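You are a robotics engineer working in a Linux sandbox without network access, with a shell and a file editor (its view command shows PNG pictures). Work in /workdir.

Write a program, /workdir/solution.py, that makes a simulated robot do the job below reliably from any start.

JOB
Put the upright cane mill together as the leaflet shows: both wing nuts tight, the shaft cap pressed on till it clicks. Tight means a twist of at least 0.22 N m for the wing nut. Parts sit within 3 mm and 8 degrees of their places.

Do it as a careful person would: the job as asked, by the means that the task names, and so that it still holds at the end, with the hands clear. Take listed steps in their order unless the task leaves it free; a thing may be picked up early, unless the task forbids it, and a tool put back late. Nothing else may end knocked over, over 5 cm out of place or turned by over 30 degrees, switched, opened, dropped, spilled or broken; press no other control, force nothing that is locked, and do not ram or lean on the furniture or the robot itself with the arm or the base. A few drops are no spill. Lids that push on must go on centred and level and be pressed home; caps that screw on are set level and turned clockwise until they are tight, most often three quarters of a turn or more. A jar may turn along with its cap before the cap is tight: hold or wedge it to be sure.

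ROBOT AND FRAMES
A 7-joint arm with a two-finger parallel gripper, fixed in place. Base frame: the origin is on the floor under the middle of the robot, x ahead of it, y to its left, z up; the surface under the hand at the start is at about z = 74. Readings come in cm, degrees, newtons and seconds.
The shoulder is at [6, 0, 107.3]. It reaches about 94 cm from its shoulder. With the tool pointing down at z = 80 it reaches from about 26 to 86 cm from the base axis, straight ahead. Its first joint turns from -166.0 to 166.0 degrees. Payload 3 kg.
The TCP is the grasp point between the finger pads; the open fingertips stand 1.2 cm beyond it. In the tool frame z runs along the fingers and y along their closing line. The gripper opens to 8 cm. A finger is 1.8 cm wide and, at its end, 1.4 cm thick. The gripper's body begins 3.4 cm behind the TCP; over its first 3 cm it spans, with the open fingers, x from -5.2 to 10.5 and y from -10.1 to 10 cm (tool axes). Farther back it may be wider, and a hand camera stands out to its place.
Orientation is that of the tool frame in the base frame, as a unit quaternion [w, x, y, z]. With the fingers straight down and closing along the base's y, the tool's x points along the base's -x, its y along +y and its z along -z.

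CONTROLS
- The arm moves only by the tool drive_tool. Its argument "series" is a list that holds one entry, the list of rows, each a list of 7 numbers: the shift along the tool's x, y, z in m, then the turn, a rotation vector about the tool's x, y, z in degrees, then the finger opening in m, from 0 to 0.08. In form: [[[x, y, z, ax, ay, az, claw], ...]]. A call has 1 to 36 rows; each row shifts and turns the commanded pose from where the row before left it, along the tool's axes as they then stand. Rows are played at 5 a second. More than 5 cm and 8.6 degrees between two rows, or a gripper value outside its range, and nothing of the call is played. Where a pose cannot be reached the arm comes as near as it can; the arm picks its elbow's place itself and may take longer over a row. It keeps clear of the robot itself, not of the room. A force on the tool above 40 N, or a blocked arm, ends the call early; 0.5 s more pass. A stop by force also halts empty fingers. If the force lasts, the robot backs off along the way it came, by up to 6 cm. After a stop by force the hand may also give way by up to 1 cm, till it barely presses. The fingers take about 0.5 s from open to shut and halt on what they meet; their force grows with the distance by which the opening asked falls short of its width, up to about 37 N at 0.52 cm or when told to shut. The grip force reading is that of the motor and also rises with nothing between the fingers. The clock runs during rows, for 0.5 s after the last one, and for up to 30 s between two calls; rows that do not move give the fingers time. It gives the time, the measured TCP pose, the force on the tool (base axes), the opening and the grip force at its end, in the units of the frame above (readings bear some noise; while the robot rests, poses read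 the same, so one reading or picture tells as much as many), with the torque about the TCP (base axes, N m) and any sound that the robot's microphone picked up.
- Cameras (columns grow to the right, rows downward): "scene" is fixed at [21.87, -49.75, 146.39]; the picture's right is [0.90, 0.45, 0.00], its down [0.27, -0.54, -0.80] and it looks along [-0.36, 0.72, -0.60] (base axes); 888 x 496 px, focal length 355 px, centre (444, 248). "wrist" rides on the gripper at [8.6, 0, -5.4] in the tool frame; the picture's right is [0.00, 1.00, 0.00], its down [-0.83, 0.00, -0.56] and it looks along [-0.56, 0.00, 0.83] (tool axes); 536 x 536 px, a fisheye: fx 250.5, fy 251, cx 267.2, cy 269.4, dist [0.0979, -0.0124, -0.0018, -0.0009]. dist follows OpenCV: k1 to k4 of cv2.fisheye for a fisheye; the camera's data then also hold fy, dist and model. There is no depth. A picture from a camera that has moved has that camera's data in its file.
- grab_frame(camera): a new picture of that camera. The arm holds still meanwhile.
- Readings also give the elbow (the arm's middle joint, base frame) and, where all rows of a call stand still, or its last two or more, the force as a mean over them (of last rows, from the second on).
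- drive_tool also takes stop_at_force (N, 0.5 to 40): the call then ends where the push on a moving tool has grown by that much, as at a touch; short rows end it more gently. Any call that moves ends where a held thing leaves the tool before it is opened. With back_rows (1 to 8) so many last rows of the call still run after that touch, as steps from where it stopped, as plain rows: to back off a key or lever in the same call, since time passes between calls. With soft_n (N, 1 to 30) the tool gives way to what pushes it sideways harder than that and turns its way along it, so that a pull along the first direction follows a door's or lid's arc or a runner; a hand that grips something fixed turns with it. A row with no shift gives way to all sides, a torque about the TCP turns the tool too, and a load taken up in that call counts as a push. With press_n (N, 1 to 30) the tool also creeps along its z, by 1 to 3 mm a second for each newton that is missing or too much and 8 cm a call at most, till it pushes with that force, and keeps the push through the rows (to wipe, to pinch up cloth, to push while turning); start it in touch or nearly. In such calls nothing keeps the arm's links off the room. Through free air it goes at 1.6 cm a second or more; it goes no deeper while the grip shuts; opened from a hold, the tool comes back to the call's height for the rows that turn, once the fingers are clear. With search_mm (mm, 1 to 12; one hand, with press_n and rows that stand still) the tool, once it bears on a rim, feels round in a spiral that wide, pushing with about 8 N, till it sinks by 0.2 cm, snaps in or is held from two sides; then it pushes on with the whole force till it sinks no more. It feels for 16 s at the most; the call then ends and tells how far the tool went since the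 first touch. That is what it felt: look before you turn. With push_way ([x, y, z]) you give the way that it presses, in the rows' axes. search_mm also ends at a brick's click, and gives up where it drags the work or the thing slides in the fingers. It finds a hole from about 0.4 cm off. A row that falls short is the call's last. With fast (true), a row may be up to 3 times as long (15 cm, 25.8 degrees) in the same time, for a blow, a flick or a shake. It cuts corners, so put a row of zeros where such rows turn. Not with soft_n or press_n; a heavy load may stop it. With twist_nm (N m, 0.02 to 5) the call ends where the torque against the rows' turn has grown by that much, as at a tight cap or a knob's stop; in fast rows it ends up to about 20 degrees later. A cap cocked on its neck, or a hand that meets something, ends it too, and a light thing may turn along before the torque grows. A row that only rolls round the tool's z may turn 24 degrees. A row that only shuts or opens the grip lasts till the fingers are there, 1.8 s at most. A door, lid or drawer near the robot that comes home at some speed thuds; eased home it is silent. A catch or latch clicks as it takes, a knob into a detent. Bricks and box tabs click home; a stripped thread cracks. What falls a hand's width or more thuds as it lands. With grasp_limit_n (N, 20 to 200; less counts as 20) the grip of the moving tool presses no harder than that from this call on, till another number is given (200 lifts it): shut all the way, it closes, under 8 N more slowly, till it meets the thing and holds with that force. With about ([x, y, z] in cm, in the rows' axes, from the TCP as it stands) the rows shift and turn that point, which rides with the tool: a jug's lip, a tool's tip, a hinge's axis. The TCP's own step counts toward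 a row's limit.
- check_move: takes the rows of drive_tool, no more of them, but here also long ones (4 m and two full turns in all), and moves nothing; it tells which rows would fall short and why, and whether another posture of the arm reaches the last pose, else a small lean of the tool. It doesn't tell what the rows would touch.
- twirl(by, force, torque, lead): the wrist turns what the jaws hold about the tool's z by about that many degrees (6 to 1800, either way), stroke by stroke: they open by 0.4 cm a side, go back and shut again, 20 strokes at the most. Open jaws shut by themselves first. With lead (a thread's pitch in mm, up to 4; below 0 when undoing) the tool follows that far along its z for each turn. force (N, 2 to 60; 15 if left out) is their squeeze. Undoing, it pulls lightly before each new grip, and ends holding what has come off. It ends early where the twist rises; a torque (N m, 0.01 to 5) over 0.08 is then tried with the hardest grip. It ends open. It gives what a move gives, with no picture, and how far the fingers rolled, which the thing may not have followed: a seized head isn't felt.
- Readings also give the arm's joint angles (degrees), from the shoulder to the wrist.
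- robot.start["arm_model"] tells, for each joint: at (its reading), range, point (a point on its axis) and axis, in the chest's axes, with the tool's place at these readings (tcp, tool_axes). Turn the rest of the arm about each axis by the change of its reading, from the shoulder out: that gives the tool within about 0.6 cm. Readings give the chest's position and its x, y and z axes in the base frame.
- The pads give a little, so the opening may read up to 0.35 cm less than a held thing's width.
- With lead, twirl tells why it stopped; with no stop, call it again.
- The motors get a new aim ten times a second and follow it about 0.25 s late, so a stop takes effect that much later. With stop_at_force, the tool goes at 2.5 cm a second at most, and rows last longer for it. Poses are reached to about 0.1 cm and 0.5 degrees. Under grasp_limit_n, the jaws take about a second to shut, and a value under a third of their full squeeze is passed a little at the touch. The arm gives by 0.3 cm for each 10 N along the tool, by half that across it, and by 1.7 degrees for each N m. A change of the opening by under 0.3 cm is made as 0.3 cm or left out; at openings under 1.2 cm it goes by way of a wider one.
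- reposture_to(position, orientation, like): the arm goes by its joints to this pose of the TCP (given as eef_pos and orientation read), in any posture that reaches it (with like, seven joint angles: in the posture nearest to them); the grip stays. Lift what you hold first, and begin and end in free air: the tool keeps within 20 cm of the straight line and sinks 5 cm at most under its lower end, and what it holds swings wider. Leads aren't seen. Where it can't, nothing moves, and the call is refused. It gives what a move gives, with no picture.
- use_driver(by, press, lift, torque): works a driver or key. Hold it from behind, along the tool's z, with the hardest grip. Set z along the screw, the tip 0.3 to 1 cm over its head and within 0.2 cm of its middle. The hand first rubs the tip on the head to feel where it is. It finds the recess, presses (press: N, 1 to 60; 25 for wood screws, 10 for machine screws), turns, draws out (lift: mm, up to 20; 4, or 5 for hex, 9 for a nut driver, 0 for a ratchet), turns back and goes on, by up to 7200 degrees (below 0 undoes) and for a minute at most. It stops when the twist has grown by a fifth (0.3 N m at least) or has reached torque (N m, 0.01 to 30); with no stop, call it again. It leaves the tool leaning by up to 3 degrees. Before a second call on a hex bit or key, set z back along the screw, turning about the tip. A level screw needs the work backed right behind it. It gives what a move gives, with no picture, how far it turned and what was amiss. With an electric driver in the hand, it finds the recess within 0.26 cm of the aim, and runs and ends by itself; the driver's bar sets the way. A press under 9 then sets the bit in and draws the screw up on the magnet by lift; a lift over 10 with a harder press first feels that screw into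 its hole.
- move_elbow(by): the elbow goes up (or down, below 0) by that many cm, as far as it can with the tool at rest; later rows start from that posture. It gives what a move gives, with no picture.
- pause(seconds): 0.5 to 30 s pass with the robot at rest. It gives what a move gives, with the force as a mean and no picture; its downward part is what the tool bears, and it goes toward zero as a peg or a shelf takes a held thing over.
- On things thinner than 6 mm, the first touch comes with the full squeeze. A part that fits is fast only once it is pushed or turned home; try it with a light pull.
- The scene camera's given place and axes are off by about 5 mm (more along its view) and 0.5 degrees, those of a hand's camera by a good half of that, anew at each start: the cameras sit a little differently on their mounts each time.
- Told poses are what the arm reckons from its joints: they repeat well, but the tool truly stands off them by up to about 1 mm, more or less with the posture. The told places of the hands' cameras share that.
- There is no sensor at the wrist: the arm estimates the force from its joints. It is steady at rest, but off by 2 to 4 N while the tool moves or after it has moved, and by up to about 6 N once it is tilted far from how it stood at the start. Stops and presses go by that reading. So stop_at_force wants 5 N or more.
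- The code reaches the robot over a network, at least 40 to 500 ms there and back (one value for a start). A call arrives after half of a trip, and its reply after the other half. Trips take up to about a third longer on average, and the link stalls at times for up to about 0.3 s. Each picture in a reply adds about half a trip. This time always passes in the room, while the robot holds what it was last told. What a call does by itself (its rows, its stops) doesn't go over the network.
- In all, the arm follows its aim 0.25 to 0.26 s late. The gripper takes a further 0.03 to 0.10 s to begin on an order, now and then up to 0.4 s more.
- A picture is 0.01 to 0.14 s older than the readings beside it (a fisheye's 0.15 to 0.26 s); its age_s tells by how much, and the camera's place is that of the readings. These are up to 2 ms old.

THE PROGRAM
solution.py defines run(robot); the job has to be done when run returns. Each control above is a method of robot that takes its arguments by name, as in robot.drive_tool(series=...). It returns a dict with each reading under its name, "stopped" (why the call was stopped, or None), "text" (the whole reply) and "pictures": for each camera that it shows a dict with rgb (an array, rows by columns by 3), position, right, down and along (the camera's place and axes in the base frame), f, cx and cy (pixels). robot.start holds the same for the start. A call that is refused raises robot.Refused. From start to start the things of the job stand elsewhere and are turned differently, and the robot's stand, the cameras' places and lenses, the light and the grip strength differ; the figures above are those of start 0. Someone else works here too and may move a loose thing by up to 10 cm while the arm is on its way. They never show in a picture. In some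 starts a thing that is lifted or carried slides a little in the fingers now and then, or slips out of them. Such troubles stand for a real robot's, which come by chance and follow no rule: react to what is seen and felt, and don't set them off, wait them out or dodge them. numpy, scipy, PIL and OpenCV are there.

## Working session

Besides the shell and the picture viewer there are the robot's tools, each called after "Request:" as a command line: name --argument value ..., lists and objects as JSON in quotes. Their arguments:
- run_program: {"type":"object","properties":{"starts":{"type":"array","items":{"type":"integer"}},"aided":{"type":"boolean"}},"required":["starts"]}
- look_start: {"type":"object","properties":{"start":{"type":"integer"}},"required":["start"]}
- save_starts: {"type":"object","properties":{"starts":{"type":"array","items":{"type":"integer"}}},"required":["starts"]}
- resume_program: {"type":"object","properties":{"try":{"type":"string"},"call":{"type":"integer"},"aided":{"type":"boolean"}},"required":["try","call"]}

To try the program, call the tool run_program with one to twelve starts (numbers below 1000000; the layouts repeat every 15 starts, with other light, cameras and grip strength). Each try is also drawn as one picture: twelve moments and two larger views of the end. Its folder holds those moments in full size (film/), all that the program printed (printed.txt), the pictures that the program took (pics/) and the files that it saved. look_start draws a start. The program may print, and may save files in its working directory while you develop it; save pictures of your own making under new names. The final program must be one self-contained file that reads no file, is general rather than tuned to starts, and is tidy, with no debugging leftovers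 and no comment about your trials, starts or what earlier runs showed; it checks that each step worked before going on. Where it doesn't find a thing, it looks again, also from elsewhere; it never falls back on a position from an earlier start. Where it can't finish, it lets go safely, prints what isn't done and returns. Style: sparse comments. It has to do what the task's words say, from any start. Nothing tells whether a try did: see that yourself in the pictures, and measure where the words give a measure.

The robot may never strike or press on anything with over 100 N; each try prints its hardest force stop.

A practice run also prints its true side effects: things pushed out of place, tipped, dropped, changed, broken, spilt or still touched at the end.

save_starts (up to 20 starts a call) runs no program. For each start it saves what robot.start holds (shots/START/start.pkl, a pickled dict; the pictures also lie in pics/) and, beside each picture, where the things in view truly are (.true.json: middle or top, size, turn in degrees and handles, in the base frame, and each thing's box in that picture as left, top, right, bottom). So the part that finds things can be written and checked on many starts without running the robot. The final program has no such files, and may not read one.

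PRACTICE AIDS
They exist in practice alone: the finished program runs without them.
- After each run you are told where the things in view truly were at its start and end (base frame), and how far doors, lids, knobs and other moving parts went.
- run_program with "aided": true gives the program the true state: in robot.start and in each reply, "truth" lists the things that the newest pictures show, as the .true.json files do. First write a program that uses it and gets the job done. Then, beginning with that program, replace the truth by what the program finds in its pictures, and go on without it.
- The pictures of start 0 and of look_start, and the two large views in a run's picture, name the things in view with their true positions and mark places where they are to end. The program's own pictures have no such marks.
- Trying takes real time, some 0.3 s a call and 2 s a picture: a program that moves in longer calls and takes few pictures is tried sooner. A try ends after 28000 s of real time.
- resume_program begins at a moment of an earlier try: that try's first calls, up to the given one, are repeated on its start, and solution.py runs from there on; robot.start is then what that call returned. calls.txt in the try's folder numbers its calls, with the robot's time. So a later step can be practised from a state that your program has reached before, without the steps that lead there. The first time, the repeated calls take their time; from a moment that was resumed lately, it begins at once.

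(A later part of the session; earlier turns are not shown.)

View /workdir/v/scenes0.png

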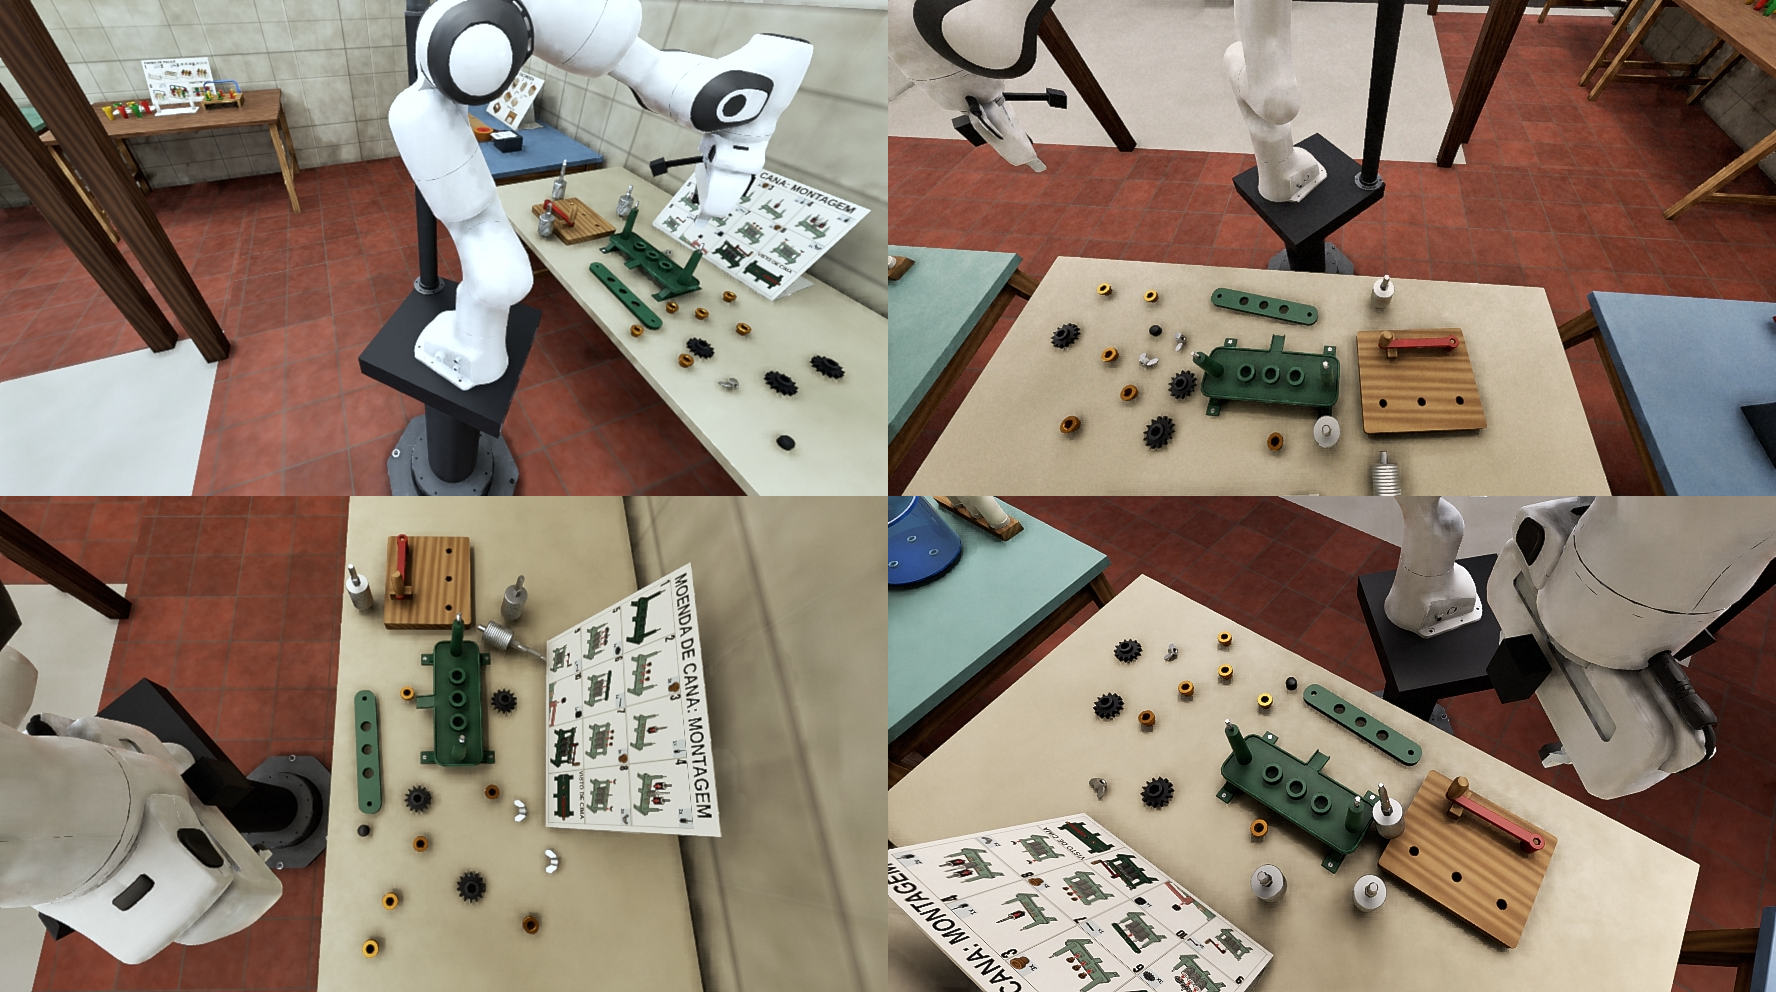

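View /workdir/v/scenes1.png

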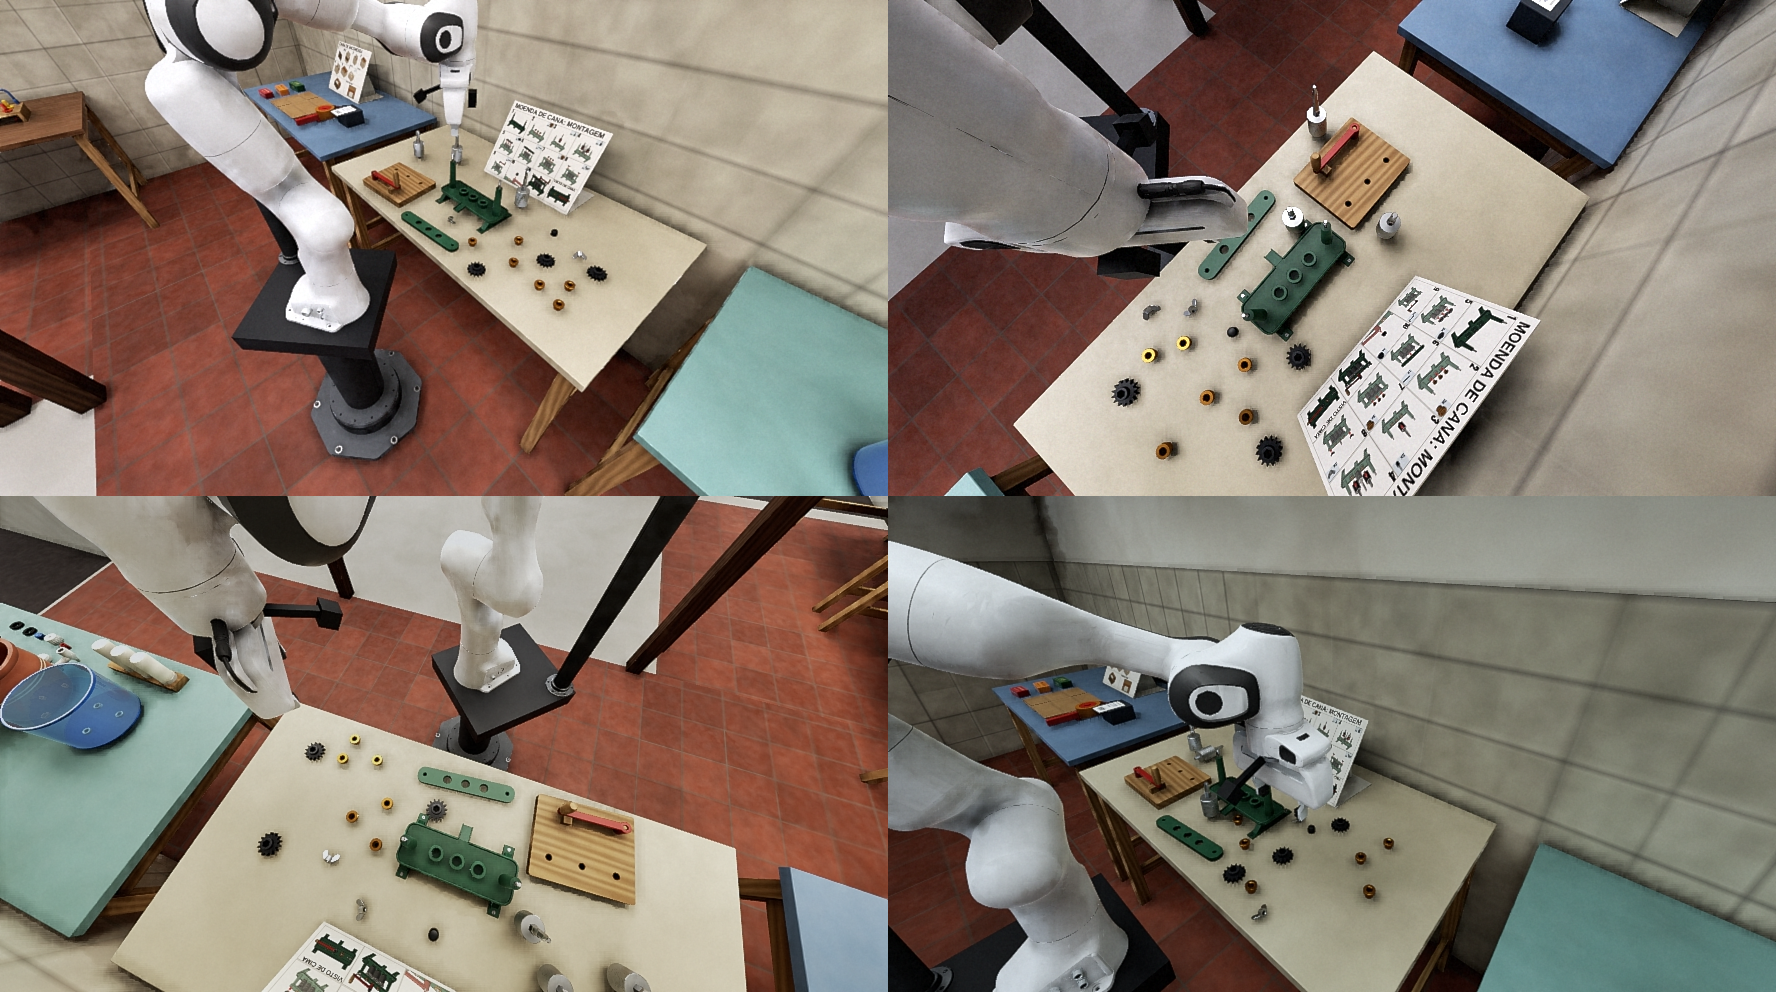

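View /workdir/v/scenes2.png

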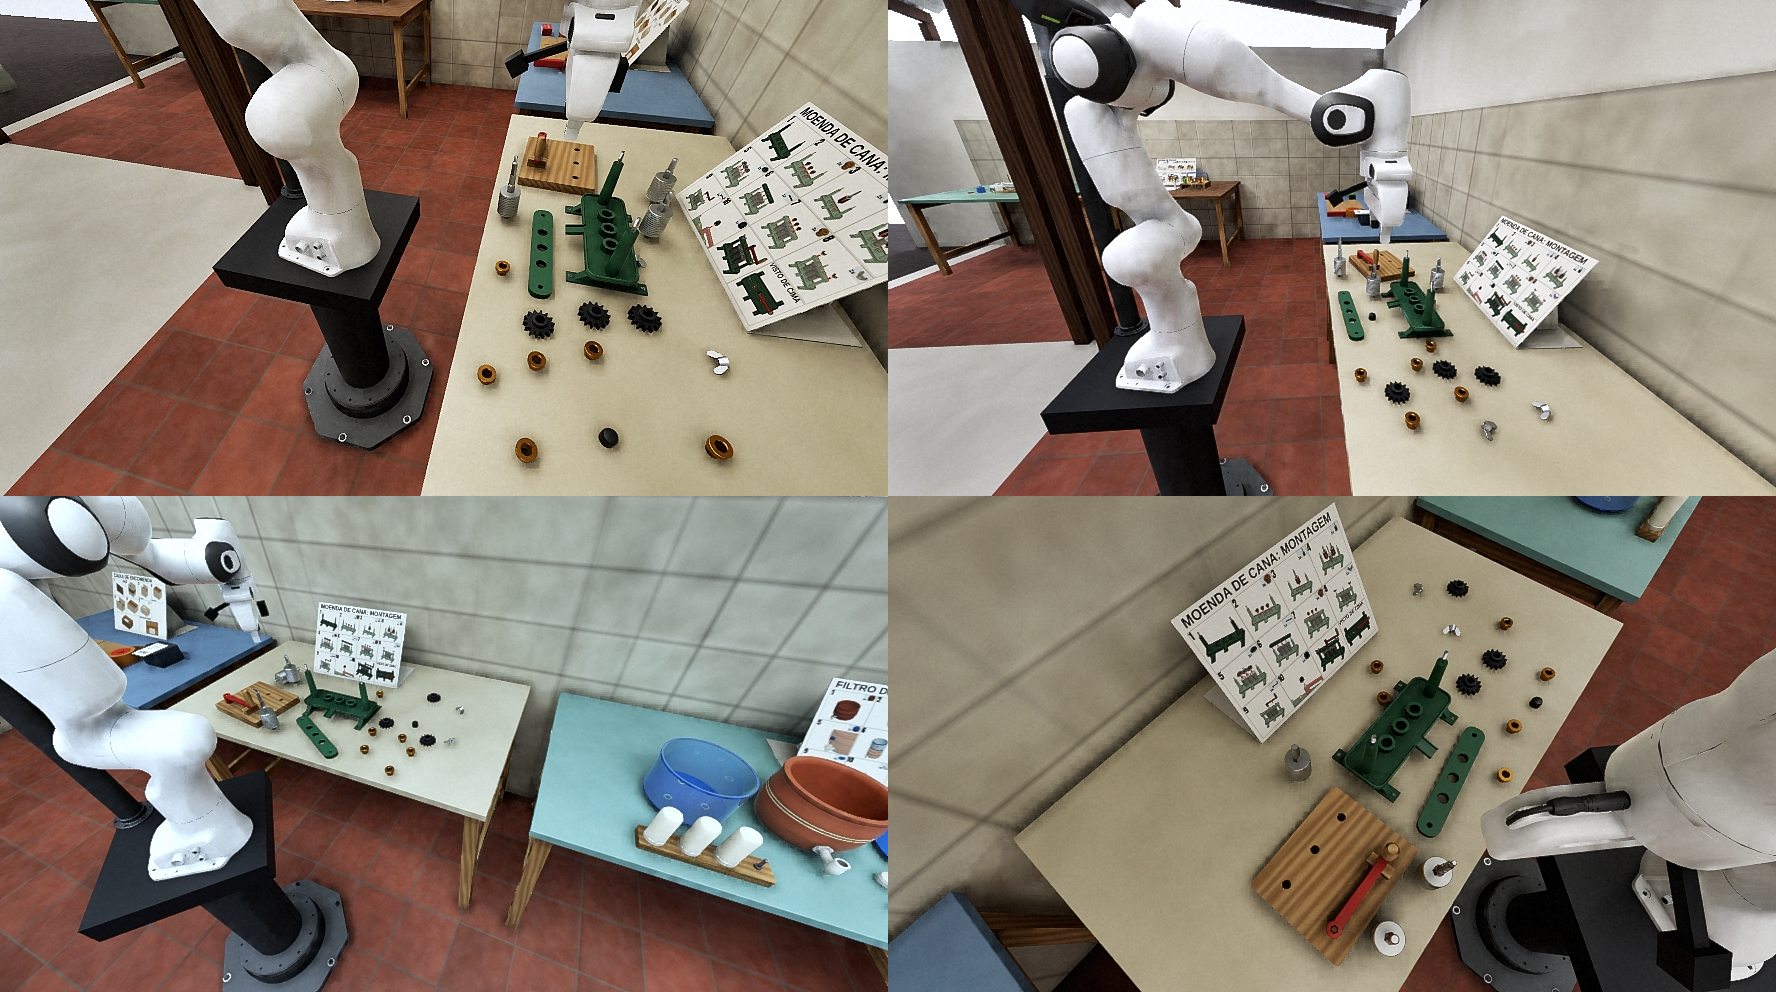

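View /workdir/v/scenes3.png

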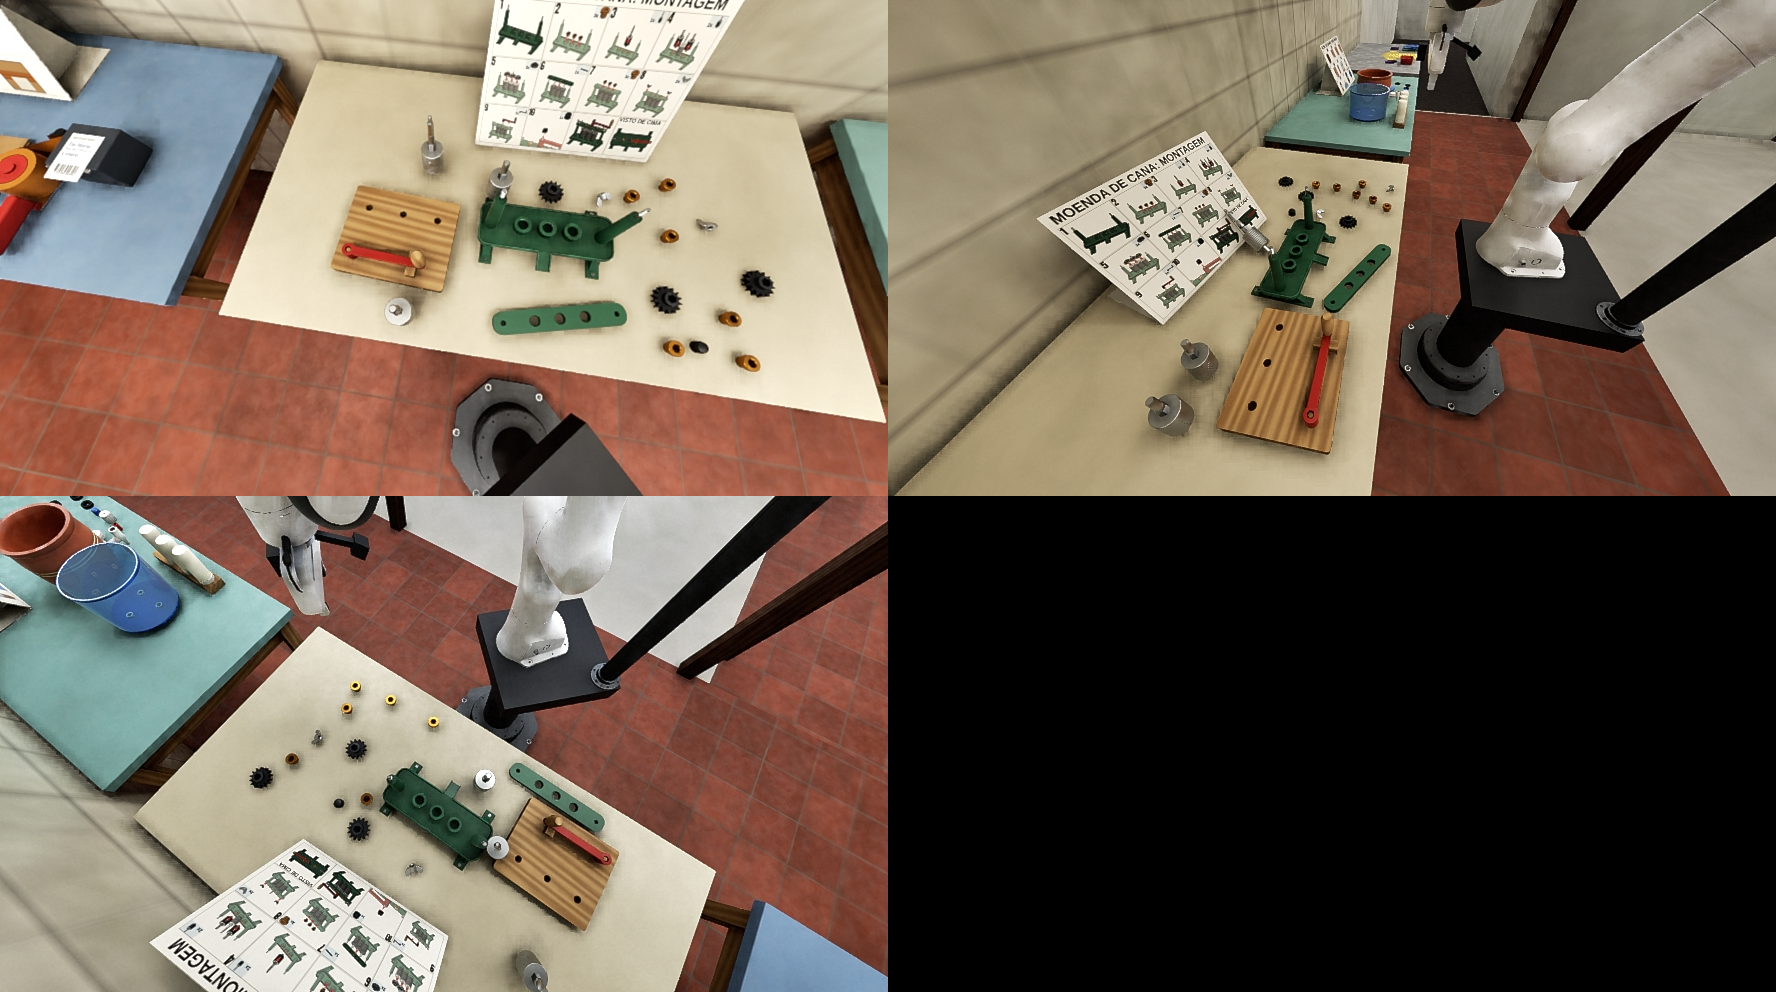

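```bash
cd /workdir; cat > lib0.py <<'E'
import numpy as np, cv2, pickle, time
from scipy.spatial.transform import Rotation as Rot

def q2R(q): return Rot.from_quat([q[1],q[2],q[3],q[0]]).as_matrix()
def R2q(R):
    x,y,z,w=Rot.from_matrix(R).as_quat(); return [w,x,y,z]
def Rz(a): return Rot.from_euler('z',a,degrees=True).as_matrix()
def Ry(a): return Rot.from_euler('y',a,degrees=True).as_matrix()
def Rx(a): return Rot.from_euler('x',a,degrees=True).as_matrix()
DOWN=np.diag([-1.,1,-1])
def down(yaw,pitch=0): return Rz(yaw)@Ry(-pitch)@DOWN
CAM=np.array([8.6,0,-5.4])
class Arm:
    def __init__(s,robot):
        s.r=robot; s.take(robot.start); s.claw=0.08; s.log=[]
    def take(s,d):
        s.d=d; s.p=np.array(d['eef_pos'],float); s.R=q2R(d['orientation']); return d
    def rows(s,p0,R0,p,R,step=4.5,turn=8.0,n=None):
        rv=Rot.from_matrix(R0.T@R).as_rotvec(degrees=True)
        n=n or max(1,int(np.ceil(max(np.linalg.norm(p-p0)/step,np.linalg.norm(rv)/turn))))
        out=[];Rc=R0
        for i in range(n):
            out.append([*(Rc.T@(p-p0)/n/100),*(rv/n),s.claw]); Rc=Rc@Rot.from_rotvec(rv/n,degrees=True).as_matrix()
        return [[float(v) for v in r] for r in out]
    def go(s,p,R=None,step=4.5,turn=8.0,**k):
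        R=s.R if R is None else R
        rows=s.rows(s.p,s.R,np.array(p,float),R,step,turn)
        for i in range(0,len(rows),36):
            d=s.take(s.r.drive_tool(series=[rows[i:i+36]],**k))
            if d['stopped']: print('stopped',d['stopped']); break
        return d
    def snap(s,tag,cam='wrist'):
        d=s.r.grab_frame(camera=cam)
        pic=dict(d['pictures'][cam]); pic['tcp']=s.p.copy(); pic['R']=s.R.copy(); pic['truth']=d.get('truth'); pic['grip']=s.d['grip_width']
        pickle.dump(pic,open(f'{tag}.pkl','wb'))
        return d
    def look(s,target,yaw,dist,elev):
        # camera looks at target from dist at elevation angle elev (90 = straight down)
        R=down(yaw,56-elev)
        along=R@np.array([-0.56,0,0.83])
        c=np.array(target)-dist*along
        return s.go(c-R@CAM,R)
E
cat > e1.py <<'E'
def run(robot):
    a=Arm(robot)
    print(robot.start.keys()); print(robot.start.get('truth'))
    t=time.time()
    d=a.go([33,33,112],down(45)); print(d['text']); print(d.keys(), d['pictures'].keys()); print(time.time()-t)
    d=a.snap('a0'); print(d['text']); print(d.keys()); print(time.time()-t)
    d=a.look([45,50,74],45,40,85); print(d['text']); d=a.snap('a1'); print(d.get('truth'))
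    d=a.look([57,63,90],45,30,35); print(d['text']); a.snap('a2')
    d=a.look([57,63,90],45,22,35); print(d['text']); a.snap('a3')
    print(robot.check_move(series=[[[0,0,0.05,0,0,0,0.08]]]))
E
cat lib0.py e1.py > solution.py
```

```text
(no output)
```

Request:
run_program --starts '[0]' --aided true

```text
start 0: the program ran to its end; ended at 8 s after 9 calls; force stops 0; side effects: none; picture: runs/003_start0/film.png
truly, at the start (base frame, cm): bronze bush middle [50.0, 19.4, 75.1], turned 155.0 degrees; bronze bush middle [54.4, 37.8, 75.1], turned -163.0 degrees; bronze bush middle [47.4, 36.8, 75.1], turned 148.0 degrees; bronze bush middle [63.4, 36.5, 75.1], turned -157.0 degrees; bronze bush middle [39.3, 23.9, 75.1], turned 60.0 degrees; bronze bush middle [61.7, 48.5, 75.1], turned -165.0 degrees; short roller middle [8.0, 56.7, 80.5], turned -68.0 degrees; black gear middle [79.6, 32.8, 75.1], turned 66.0 degrees; long drive roller middle [6.5, 85.0, 82.6], turned -46.0 degrees; black gear middle [53.7, 26.0, 75.1], turned -114.0 degrees; short roller middle [31.1, 82.5, 80.5], turned -112.0 degrees; black gear middle [69.0, 23.0, 75.1], turned 20.0 degrees; green bridge plate middle [35.0, 37.8, 74.7], turned -46.0 degrees; red crank middle [10.2, 66.2, 81.4], turned -45.0 degrees; wing nut middle [46.5, 64.8, 74.7], turned -139.0 degrees; wing nut middle [58.9, 18.0, 74.7], turned -138.0 degrees
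truly, at the end (base frame, cm): bronze bush middle [50.0, 19.4, 75.1], turned 155.0 degrees; bronze bush middle [54.4, 37.8, 75.1], turned -163.0 degrees; bronze bush middle [47.4, 36.8, 75.1], turned 148.0 degrees; bronze bush middle [63.4, 36.5, 75.1], turned -157.0 degrees; bronze bush middle [39.3, 23.9, 75.1], turned 60.0 degrees; bronze bush middle [61.7, 48.5, 75.1], turned -165.0 degrees; short roller middle [8.0, 56.7, 80.5], turned -68.0 degrees; black gear middle [79.6, 32.8, 75.1], turned 66.0 degrees; long drive roller middle [6.5, 85.0, 82.6], turned -46.0 degrees; black gear middle [53.7, 26.0, 75.1], turned -114.0 degrees; short roller middle [31.1, 82.5, 80.5], turned -112.0 degrees; black gear middle [69.0, 23.0, 75.1], turned 20.0 degrees; green bridge plate middle [35.0, 37.8, 74.7], turned -46.0 degrees; red crank middle [10.2, 66.2, 81.4], turned -45.0 degrees; wing nut middle [46.5, 64.8, 74.7], turned -139.0 degrees; wing nut middle [58.9, 18.0, 74.7], turned -138.0 degrees
0.0
joint angles: [50.6, 25.9, 1.5, 99.0, -5.5, 34.3, 10.9]
elbow: [19.3, 16.52, 132.12]
joints allow a turn about the tool's z of: [140.0, -240.0]
chest position: [-0.01, 0.01, 107.29]
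chest axes: [[1.0, 0.0, 0.0], [0.0, 1.0, 0.0], [0.0, 0.0, 1.0]]
{'stopped': None, 'text': 'every row is in reach', 'every row is in reach': '', 'truth': [{'name': 'bronze bush', 'centre': [50.0, 19.4, 75.1], 'size': [3.0, 3.0, 2.2], 'yaw': 155.0, 'tilt': 0, 'foot_top_z': [74.0, 76.2]}, {'name': 'bronze bush', 'centre': [54.4, 37.8, 75.1], 'size': [3.0, 3.0, 2.2], 'yaw': -163.0, 'tilt': 0, 'foot_top_z': [74.0, 76.2]}, {'name': 'bronze bush', 'centre': [47.4, 36.8, 75.1], 'size': [3.0, 3.0, 2.2], 'yaw': 148.0, 'tilt': 0, 'foot_top_z': [74.0, 76.2]}, {'name': 'bronze bush', 'centre': [63.4, 36.5, 75.1], 'size': [3.0, 3.0, 2.2], 'yaw': -157.0, 'tilt': 0, 'foot_top_z': [74.0, 76.2]}, {'name': 'bronze bush', 'centre': [39.3, 23.9, 75.1], 'size': [3.0, 3.0, 2.2], 'yaw': 60.0, 'tilt': 0, 'foot_top_z': [74.0, 76.2]}, {'name': 'bronze bush', 'centre': [61.7, 48.5, 75.1], 'size': [3.0, 3.0, 2.2], 'yaw': -165.0, 'tilt': 0, 'foot_top_z': [74.0, 76.2]}, {'name': 'short roller', 'centre': [8.0, 56.7, 80.5], 'size': [4.9, 4.9, 13.1], 'yaw': -68.0, 'tilt': 0, 'foot_top_z': [74.0, 87.1]}, {'name': 'black gear', 'centre': [79.6, 32.8, 75.1], 'size': [5.7, 5.6, 2.2], 'yaw': 66.0, 'tilt': 0, 'foot_top_z': [74.0, 76.2]}, {'name': 'long drive roller', 'centre': [6.5, 85.0, 82.6], 'size': [4.9, 4.9, 17.2], 'yaw': -46.0, 'tilt': 0, 'foot_top_z': [74.0, 91.2]}, {'name': 'black gear', 'centre': [53.7, 26.0, 75.1], 'size': [5.7, 5.6, 2.2], 'yaw': -114.0, 'tilt': 0, 'foot_top_z': [74.0, 76.2]}, {'name': 'short roller', 'centre': [31.1, 82.5, 80.5], 'size': [4.9, 4.9, 13.1], 'yaw': -112.0, 'tilt': 0, 'foot_top_z': [74.0, 87.1]}, {'name': 'black gear', 'centre': [69.0, 23.0, 75.1], 'size': [5.7, 5.6, 2.2], 'yaw': 20.0, 'tilt': 0, 'foot_top_z': [74.0, 76.2]}, {'name': 'green bridge plate', 'centre': [35.0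, 37.8, 74.7], 'size': [27.0, 4.6, 1.4], 'yaw': -46.0, 'tilt': 0, 'foot_top_z': [74.0, 75.4]}, {'name': 'red crank', 'centre': [10.2, 66.2, 81.4], 'size': [17.2, 2.7, 9.6], 'yaw': -45.0, 'tilt': 0, 'foot_top_z': [76.6, 86.2]}, {'name': 'wing nut', 'centre': [46.5, 64.8, 74.7], 'size': [4.4, 1.9, 2.4], 'yaw': -139.0, 'tilt': 117, 'foot_top_z': [73.3, 76.1]}, {'name': 'wing nut', 'centre': [58.9, 18.0, 74.7], 'size': [4.4, 1.9, 2.4], 'yaw': -138.0, 'tilt': 117, 'foot_top_z': [73.3, 76.1]}], 'pictures': {}}
```

```bash
cd /workdir; ls -R runs/003_start0 | head -60; cut -c1-300 runs/003_start0/printed.txt | head -70; cat runs/003_start0/calls.txt | cut -c1-200
```

```text
runs/003_start0:
a0.pkl
a1.pkl
a2.pkl
a3.pkl
calls.txt
film
film.png
pics
printed.txt
solution.py

runs/003_start0/film:
00_0s.png
01_0s.png
02_0s.png
03_6s.png
04_6s.png
05_6s.png
06_6s.png
07_6s.png
08_6s.png
09_8s.png
10_8s.png
11_8s.png

runs/003_start0/pics:
000_scene.json
000_scene.png
000_wrist.json
000_wrist.png
002_wrist.json
002_wrist.png
004_wrist.json
004_wrist.png
007_wrist.json
007_wrist.png
009_wrist.json
009_wrist.png
dict_keys(['stopped', 'text', 't', 'eef_pos', 'orientation', 'contact_force', 'torque', 'grip_width', 'finger_force', 'joint angles', 'elbow', 'chest position', 'chest axes', 'truth', 'pictures', 'arm_model'])
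[{'name': 'bronze bush', 'centre': [50.0, 19.4, 75.1], 'size': [3.0, 3.0, 2.2], 'yaw': 155.0, 'tilt': 0, 'foot_top_z': [74.0, 76.2]}, {'name': 'bronze bush', 'centre': [54.4, 37.8, 75.1], 'size': [3.0, 3.0, 2.2], 'yaw': -163.0, 'tilt': 0, 'foot_top_z': [74.0, 76.2]}, {'name': 'bronze bush', 'centre'
t: 1.8
eef_pos: [33.01, 33.05, 112.07]
orientation: [0.0, -0.384, 0.923, 0.0]
contact_force: [0.1, -0.4, -1.4]
torque: [-0.02, -0.02, 0.23]
grip_width: 7.99
finger_force: 0.1
joint angles: [47.1, -23.1, 3.3, 135.2, 1.4, 67.9, 4.4]
elbow: [2.4, -3.2, 139.6]
joints allow a turn about the tool's z of: [120.0, -270.0]
chest position: [-0.01, 0.01, 107.29]
chest axes: [[1.0, 0.0, 0.0], [0.0, 1.0, 0.0], [0.0, 0.0, 1.0]]
dict_keys(['stopped', 'text', 't', 'eef_pos', 'orientation', 'contact_force', 'torque', 'grip_width', 'finger_force', 'joint angles', 'elbow', "joints allow a turn about the tool's z of", 'chest position', 'chest axes', 'truth', 'pictures']) dict_keys([])
0.5800440311431885
taken
dict_keys(['stopped', 'text', 'taken', 'truth', 'pictures'])
1.5305700302124023
t: 3.8
eef_pos: [46.06, 50.92, 104.96]
orientation: [-0.229, -0.369, 0.896, -0.095]
contact_force: [-0.4, 0.1, -1.5]
torque: [-0.18, 0.15, 0.1]
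grip_width: 7.99
finger_force: 0.1
joint angles: [48.0, 43.8, 5.0, 54.3, 0.2, 110.6, 7.7]
elbow: [24.12, 21.12, 124.41]
joints allow a turn about the tool's z of: [120.0, -230.0]
chest position: [-0.02, 0.0, 107.29]
chest axes: [[1.0, 0.0, 0.0001], [0.0, 1.0, 0.0], [-0.0001, 0.0, 1.0]]
[{'name': 'bronze bush', 'centre': [50.0, 19.4, 75.1], 'size': [3.0, 3.0, 2.2], 'yaw': 155.0, 'tilt': 0, 'foot_top_z': [74.0, 76.2]}, {'name': 'bronze bush', 'centre': [54.4, 37.8, 75.1], 'size': [3.0, 3.0, 2.2], 'yaw': -163.0, 'tilt': 0, 'foot_top_z': [74.0, 76.2]}, {'name': 'bronze bush', 'centre'
t: 6.0
eef_pos: [46.6, 52.68, 105.28]
orientation: [0.165, -0.375, 0.91, 0.07]
contact_force: [-0.3, -1.8, 0.3]
torque: [0.17, -0.07, 0.13]
grip_width: 7.99
finger_force: 0.1
joint angles: [48.4, 12.1, 4.5, 112.2, -6.1, 35.3, 12.1]
elbow: [15.31, 11.41, 136.5]
joints allow a turn about the tool's z of: [110.0, -230.0]
chest position: [-0.01, 0.01, 107.29]
chest axes: [[1.0, 0.0, 0.0], [0.0, 1.0, 0.0], [0.0, 0.0, 1.0]]
t: 7.3
eef_pos: [51.29, 57.28, 100.7]
orientation: [0.169, -0.375, 0.909, 0.07]
contact_force: [-0.7, -0.9, -0.2]
torque: [0.14, -0.22, 0.2]
grip_width: 7.99
finger_force: 0.0
joint angles: [50.6, 25.9, 1.5, 99.0, -5.5, 34.3, 10.9]
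elbow: [19.3, 16.52, 132.12]
joints allow a turn about the tool's z of: [140.0, -240.0]
chest position: [-0.01, 0.01, 107.29]
chest axes: [[1.0, 0.0, 0.0], [0.0, 1.0, 0.0], [0.0, 0.0, 1.0]]
{'stopped': None, 'text': 'every row is in reach', 'every row is in reach': '', 'truth': [{'name': 'bronze bush', 'centre': [50.0, 19.4, 75.1], 'size': [3.0, 3.0, 2.2], 'yaw': 155.0, 'tilt': 0, 'foot_top_z': [74.0, 76.2]}, {'name': 'bronze bush', 'centre': [54.4, 37.8, 75.1], 'size': [3.0, 3.0, 2.2]
1 1.8 s drive_tool
2 1.9 s grab_frame
3 3.8 s drive_tool
4 3.9 s grab_frame
5 6.0 s drive_tool
6 6.1 s grab_frame
7 7.3 s drive_tool
8 7.4 s grab_frame
9 7.6 s check_move
```

```bash
cd /workdir; python3 -c "
from PIL import Image
Image.open('runs/003_start0/pics/009_wrist.png').resize((1340,1340),Image.LANCZOS).save('v/a.png')
M=Image.new('RGB',(1072,536))
M.paste(Image.open('runs/003_start0/pics/002_wrist.png'),(0,0));M.paste(Image.open('runs/003_start0/pics/004_wrist.png'),(536,0));M.resize((1608,804),Image.LANCZOS).save('v/b.png')
"
```

```text
(no output)
```

View /workdir/v/a.png

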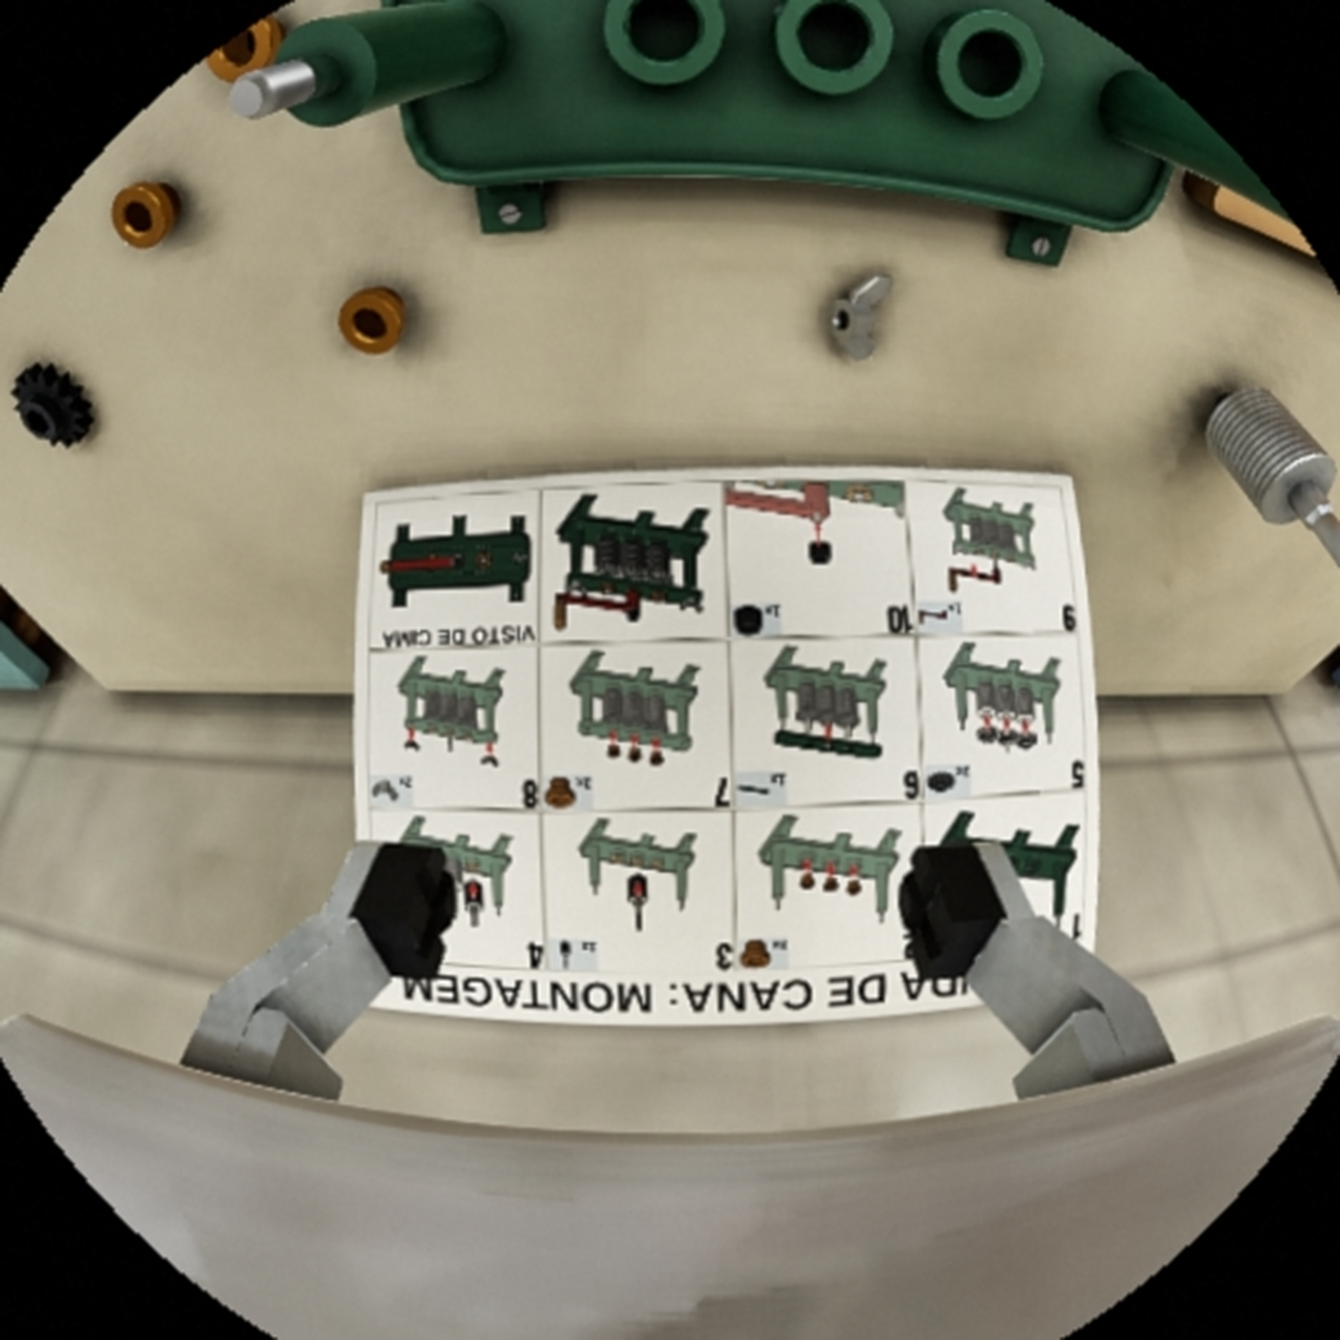

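View /workdir/v/b.png

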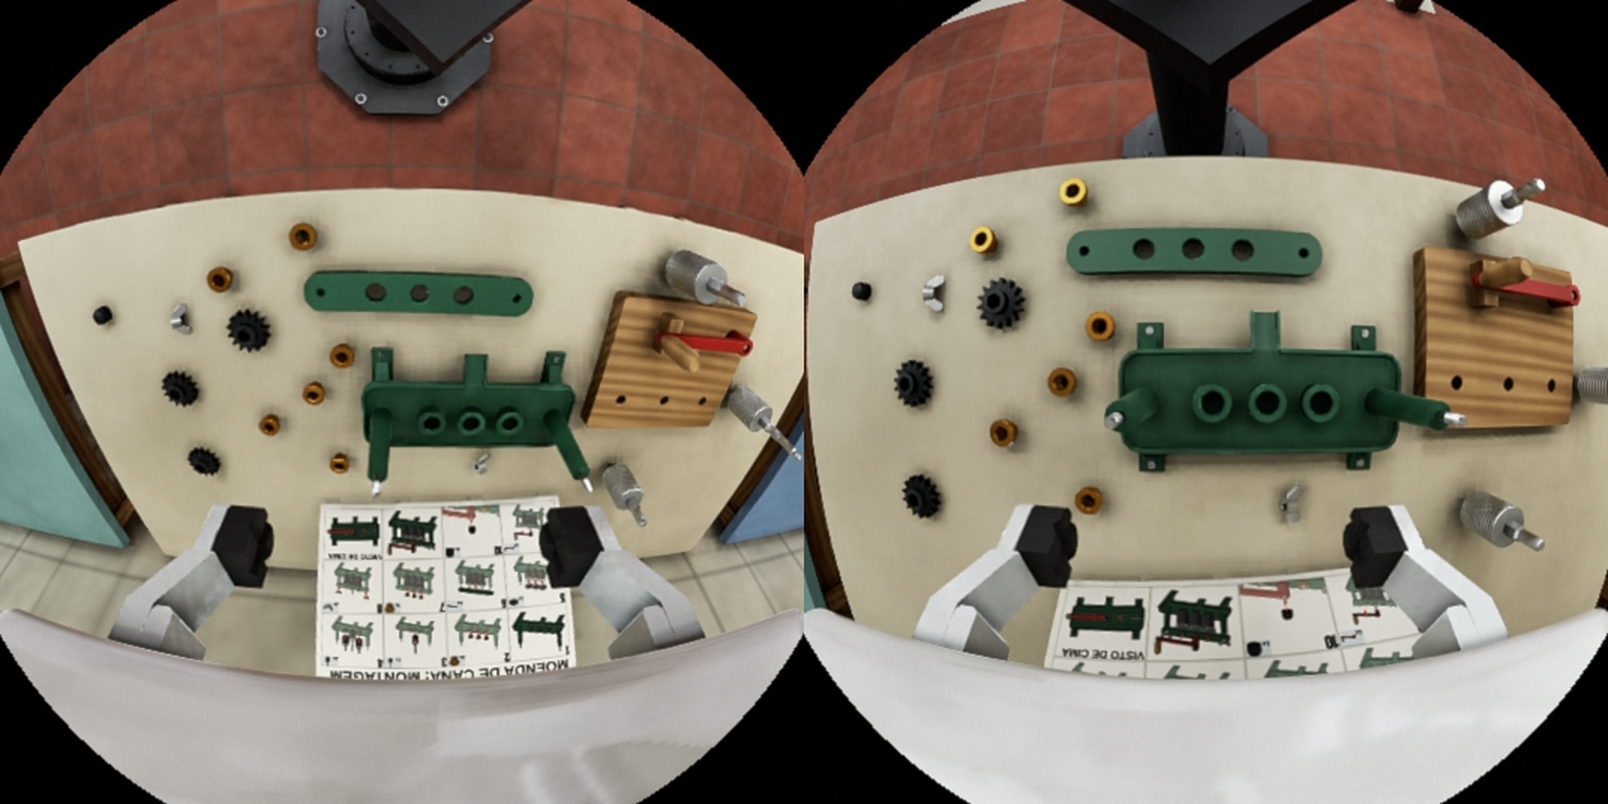

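```bash
cd /workdir; cat > vis.py <<'E'
import numpy as np, cv2, pickle
def load(f): return pickle.load(open(f,'rb'))
def proj(pic,P):
    P=np.asarray(P,float); M=np.array([pic['right'],pic['down'],pic['along']])
    c=(P-pic['position'])@M.T
    if pic.get('model')!='fisheye':
        return np.stack([pic['cx']+pic['f']*c[...,0]/c[...,2],pic['cy']+pic['f']*c[...,1]/c[...,2]],-1)
    r=np.hypot(c[...,0],c[...,1])+1e-12; th=np.arctan2(r,c[...,2]); k=pic['dist']; t2=th*th
    d=th*(1+t2*(k[0]+t2*(k[1]+t2*(k[2]+t2*k[3]))))
    return np.stack([pic['cx']+pic['f']*d*c[...,0]/r,pic['cy']+pic['fy']*d*c[...,1]/r],-1)
def ray(pic,uv):
    uv=np.asarray(uv,float); M=np.array([pic['right'],pic['down'],pic['along']])
    x=(uv[...,0]-pic['cx'])/pic['f']; y=(uv[...,1]-pic['cy'])/pic.get('fy',pic['f'])
    if pic.get('model')!='fisheye':
        c=np.stack([x,y,np.ones_like(x)],-1); c/=np.linalg.norm(c,axis=-1,keepdims=True); return c@M
    d=np.hypot(x,y)+1e-12; th=d.copy(); k=pic['dist']
    for _ in range(12):
        t2=th*th; th=d/(1+t2*(k[0]+t2*(k[1]+t2*(k[2]+t2*k[3]))))
    return np.stack([np.sin(th)*x/d,np.sin(th)*y/d,np.cos(th)],-1)@M
def plane(pic,c,u,v,w,h,s):
    a=(np.arange(int(w*s))+.5)/s-w/2; b=(np.arange(int(h*s))+.5)/s-h/2
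    P=np.array(c)+a[None,:,None]*np.array(u)+b[:,None,None]*np.array(v)
    m=proj(pic,P).astype(np.float32)
    return cv2.remap(np.ascontiguousarray(pic['rgb']),m[...,0],m[...,1],cv2.INTER_CUBIC)
def facing(pic,c,w,h,s):
    d=np.array(c)-pic['position']; d/=np.linalg.norm(d)
    u=np.cross(d,[0,0,1.]); u/=np.linalg.norm(u); v=np.cross(d,u)
    return plane(pic,c,u,v,w,h,s)
def upright(pic,c,w,h,s):
    d=np.array(c)-pic['position']; u=np.cross(d,[0,0,1.]); u/=np.linalg.norm(u)
    return plane(pic,c,u,[0,0,-1.],w,h,s)
def top(pic,c,w,h,s,yaw=0):
    a=np.radians(yaw); return plane(pic,c,[np.cos(a),np.sin(a),0],[np.sin(a),-np.cos(a),0],w,h,s)
def grid(im,s,step=1,x0=None,y0=None):
    im=im.copy(); H,W=im.shape[:2]; o=im.copy()
    x0=W/2 if x0 is None else x0; y0=H/2 if y0 is None else y0
    for k in range(-100,100):
        x=int(round(x0+k*step*s-.5)); y=int(round(y0+k*step*s-.5)); col=(255,0,0) if k==0 else (0,200,255)
        if 0<=x<W: o[:,x]=col
        if 0<=y<H: o[y,:]=col
    return cv2.addWeighted(im,.65,o,.35,0)
def gam(im,g=.6): return (255*(im/255.)**g).astype(np.uint8)
def save(f,ims,cols=None):
    if not isinstance(ims,list): ims=[ims]
    cols=cols or len(ims); H=max(i.shape[0] for i in ims); W=max(i.shape[1] for i in ims)
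    rows=-(-len(ims)//cols); M=np.zeros((rows*H,cols*W,3),np.uint8)
    for k,i in enumerate(ims):
        if i.ndim==2: i=np.dstack([i]*3)
        M[k//cols*H:k//cols*H+i.shape[0],k%cols*W:k%cols*W+i.shape[1]]=i
    cv2.imwrite(f,M[...,::-1])
E
python3 -c "
from vis import *
ps=[load(f'runs/003_start0/a{i}.pkl') for i in range(4)]
def tri(obs):
    A=np.zeros((3,3));b=np.zeros(3)
    for p,uv in obs:
        d=ray(p,uv);M=np.eye(3)-np.outer(d,d);A+=M;b+=M@p['position']
    return np.linalg.solve(A,b)
k=1/1.5;m=1/2.5
print('leaflet BL',tri([(ps[0],(320*k,505*k)),(ps[3],(363*m,492*m))]))
print('leaflet BR',tri([(ps[0],(557*k,496*k)),(ps[3],(1073*m,475*m))]))
print('leaflet TL',tri([(ps[0],(315*k,680*k)),(ps[3],(355*m,1005*m))]))
print('stud',tri([(ps[0],(375*k,490*k)),(ps[3],(250*m,97*m)),(ps[1],((1112-804)*k,423*k))]))
print('stud',tri([(ps[0],(589*k,487*k)),(ps[1],((1461-804)*k,420*k))]))
print('boss',tri([(ps[0],(471*k,423*k)),(ps[3],(833*m,38*m)),(ps[1],((1267-804)*k,403*k))]))
print('cap',tri([(ps[0],(101*k,315*k)),(ps[1],((861-804)*k,291*k))]))
"
```

```text
leaflet BL [72.88853851 53.03860031 74.03723267]
leaflet BR [41.42044392 80.50233119 75.15397099]
leaflet TL [ 80.90297565  62.56394348 100.40349045]
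stud [49.14581496 45.5652994  90.79178032]
stud [32.55546014 62.07864125 91.1138799 ]
boss [40.80981564 53.85093256 79.19104599]
cap [66.51581855  7.44641181 74.69315342]
```

```bash
cd /workdir; cat > e1.py <<'E'
def run(robot):
    a=Arm(robot)
    def L(tag,t,yaw,dist,el):
        d=a.look(t,yaw,dist,el); print(tag,a.p,d['joint angles'],d['stopped']); a.snap(tag)
    def G(tag,p,yaw,pitch=0):
        d=a.go(p,down(yaw,pitch)); print(tag,a.p-np.array(p),d['joint angles'],d['stopped']); a.snap(tag)
    def up(z=104): a.go([a.p[0],a.p[1],max(z,a.p[2])])
    a.go([45,45,110],down(47))
    B=np.array([57.15,66.75,74.5]); u=np.array([-.753,.658,0]); v=np.array([8,9.5,26.]); v/=np.linalg.norm(v)
    L('l0',B+v*19-u*10,49,17,28)
    L('l1',B+v*19+u*10,49,17,28)
    L('l2',B+v*12+u*10,49,17,45)
    L('l3',B+v*12-u*10,49,17,45)
    up()
    # mill
    G('m0',[46.5,59.5,99],45)
    G('m1',[38,51,98],45)
    G('m2',[53,49.5,96],45)
    up()
    # gear, bush, nut, cap
    def around(tag,c,yaws,z,back):
        for i,y in enumerate(yaws):
            e=np.array([np.cos(np.radians(y)),np.sin(np.radians(y)),0])
            p=np.array([c[0],c[1],z])-e*back[i]
            G(f'{tag}{i}',p,y)
    a.go([55,22,104],down(20))
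    around('g',[53.7,26],[20,20,-40],80,[-8.6,-1,0])
    around('b',[50,19.4],[20,20,-40],79,[-8.6,-1,2])
    around('n',[58.9,18],[42,42,-48,-48,100,0],79,[-8.6,0,-8.6,0,0,0])
    around('c',[66.5,7.4],[0,0,60],78,[-8.6,0,3])
    up()
    a.go([8,50,104],down(80))
    G('r0',[9.5,65.2,97],80)
    G('r1',[6.8,50,88],80,0)
    G('r2',[6.3,47,82],80,25)
    up()
    G('k0',[14,70,98],45)
    G('k1',[5,76,92],80,0)
    G('k2',[6,76,90],85,25)
E
cat lib0.py e1.py > solution.py
```

```text
(no output)
```

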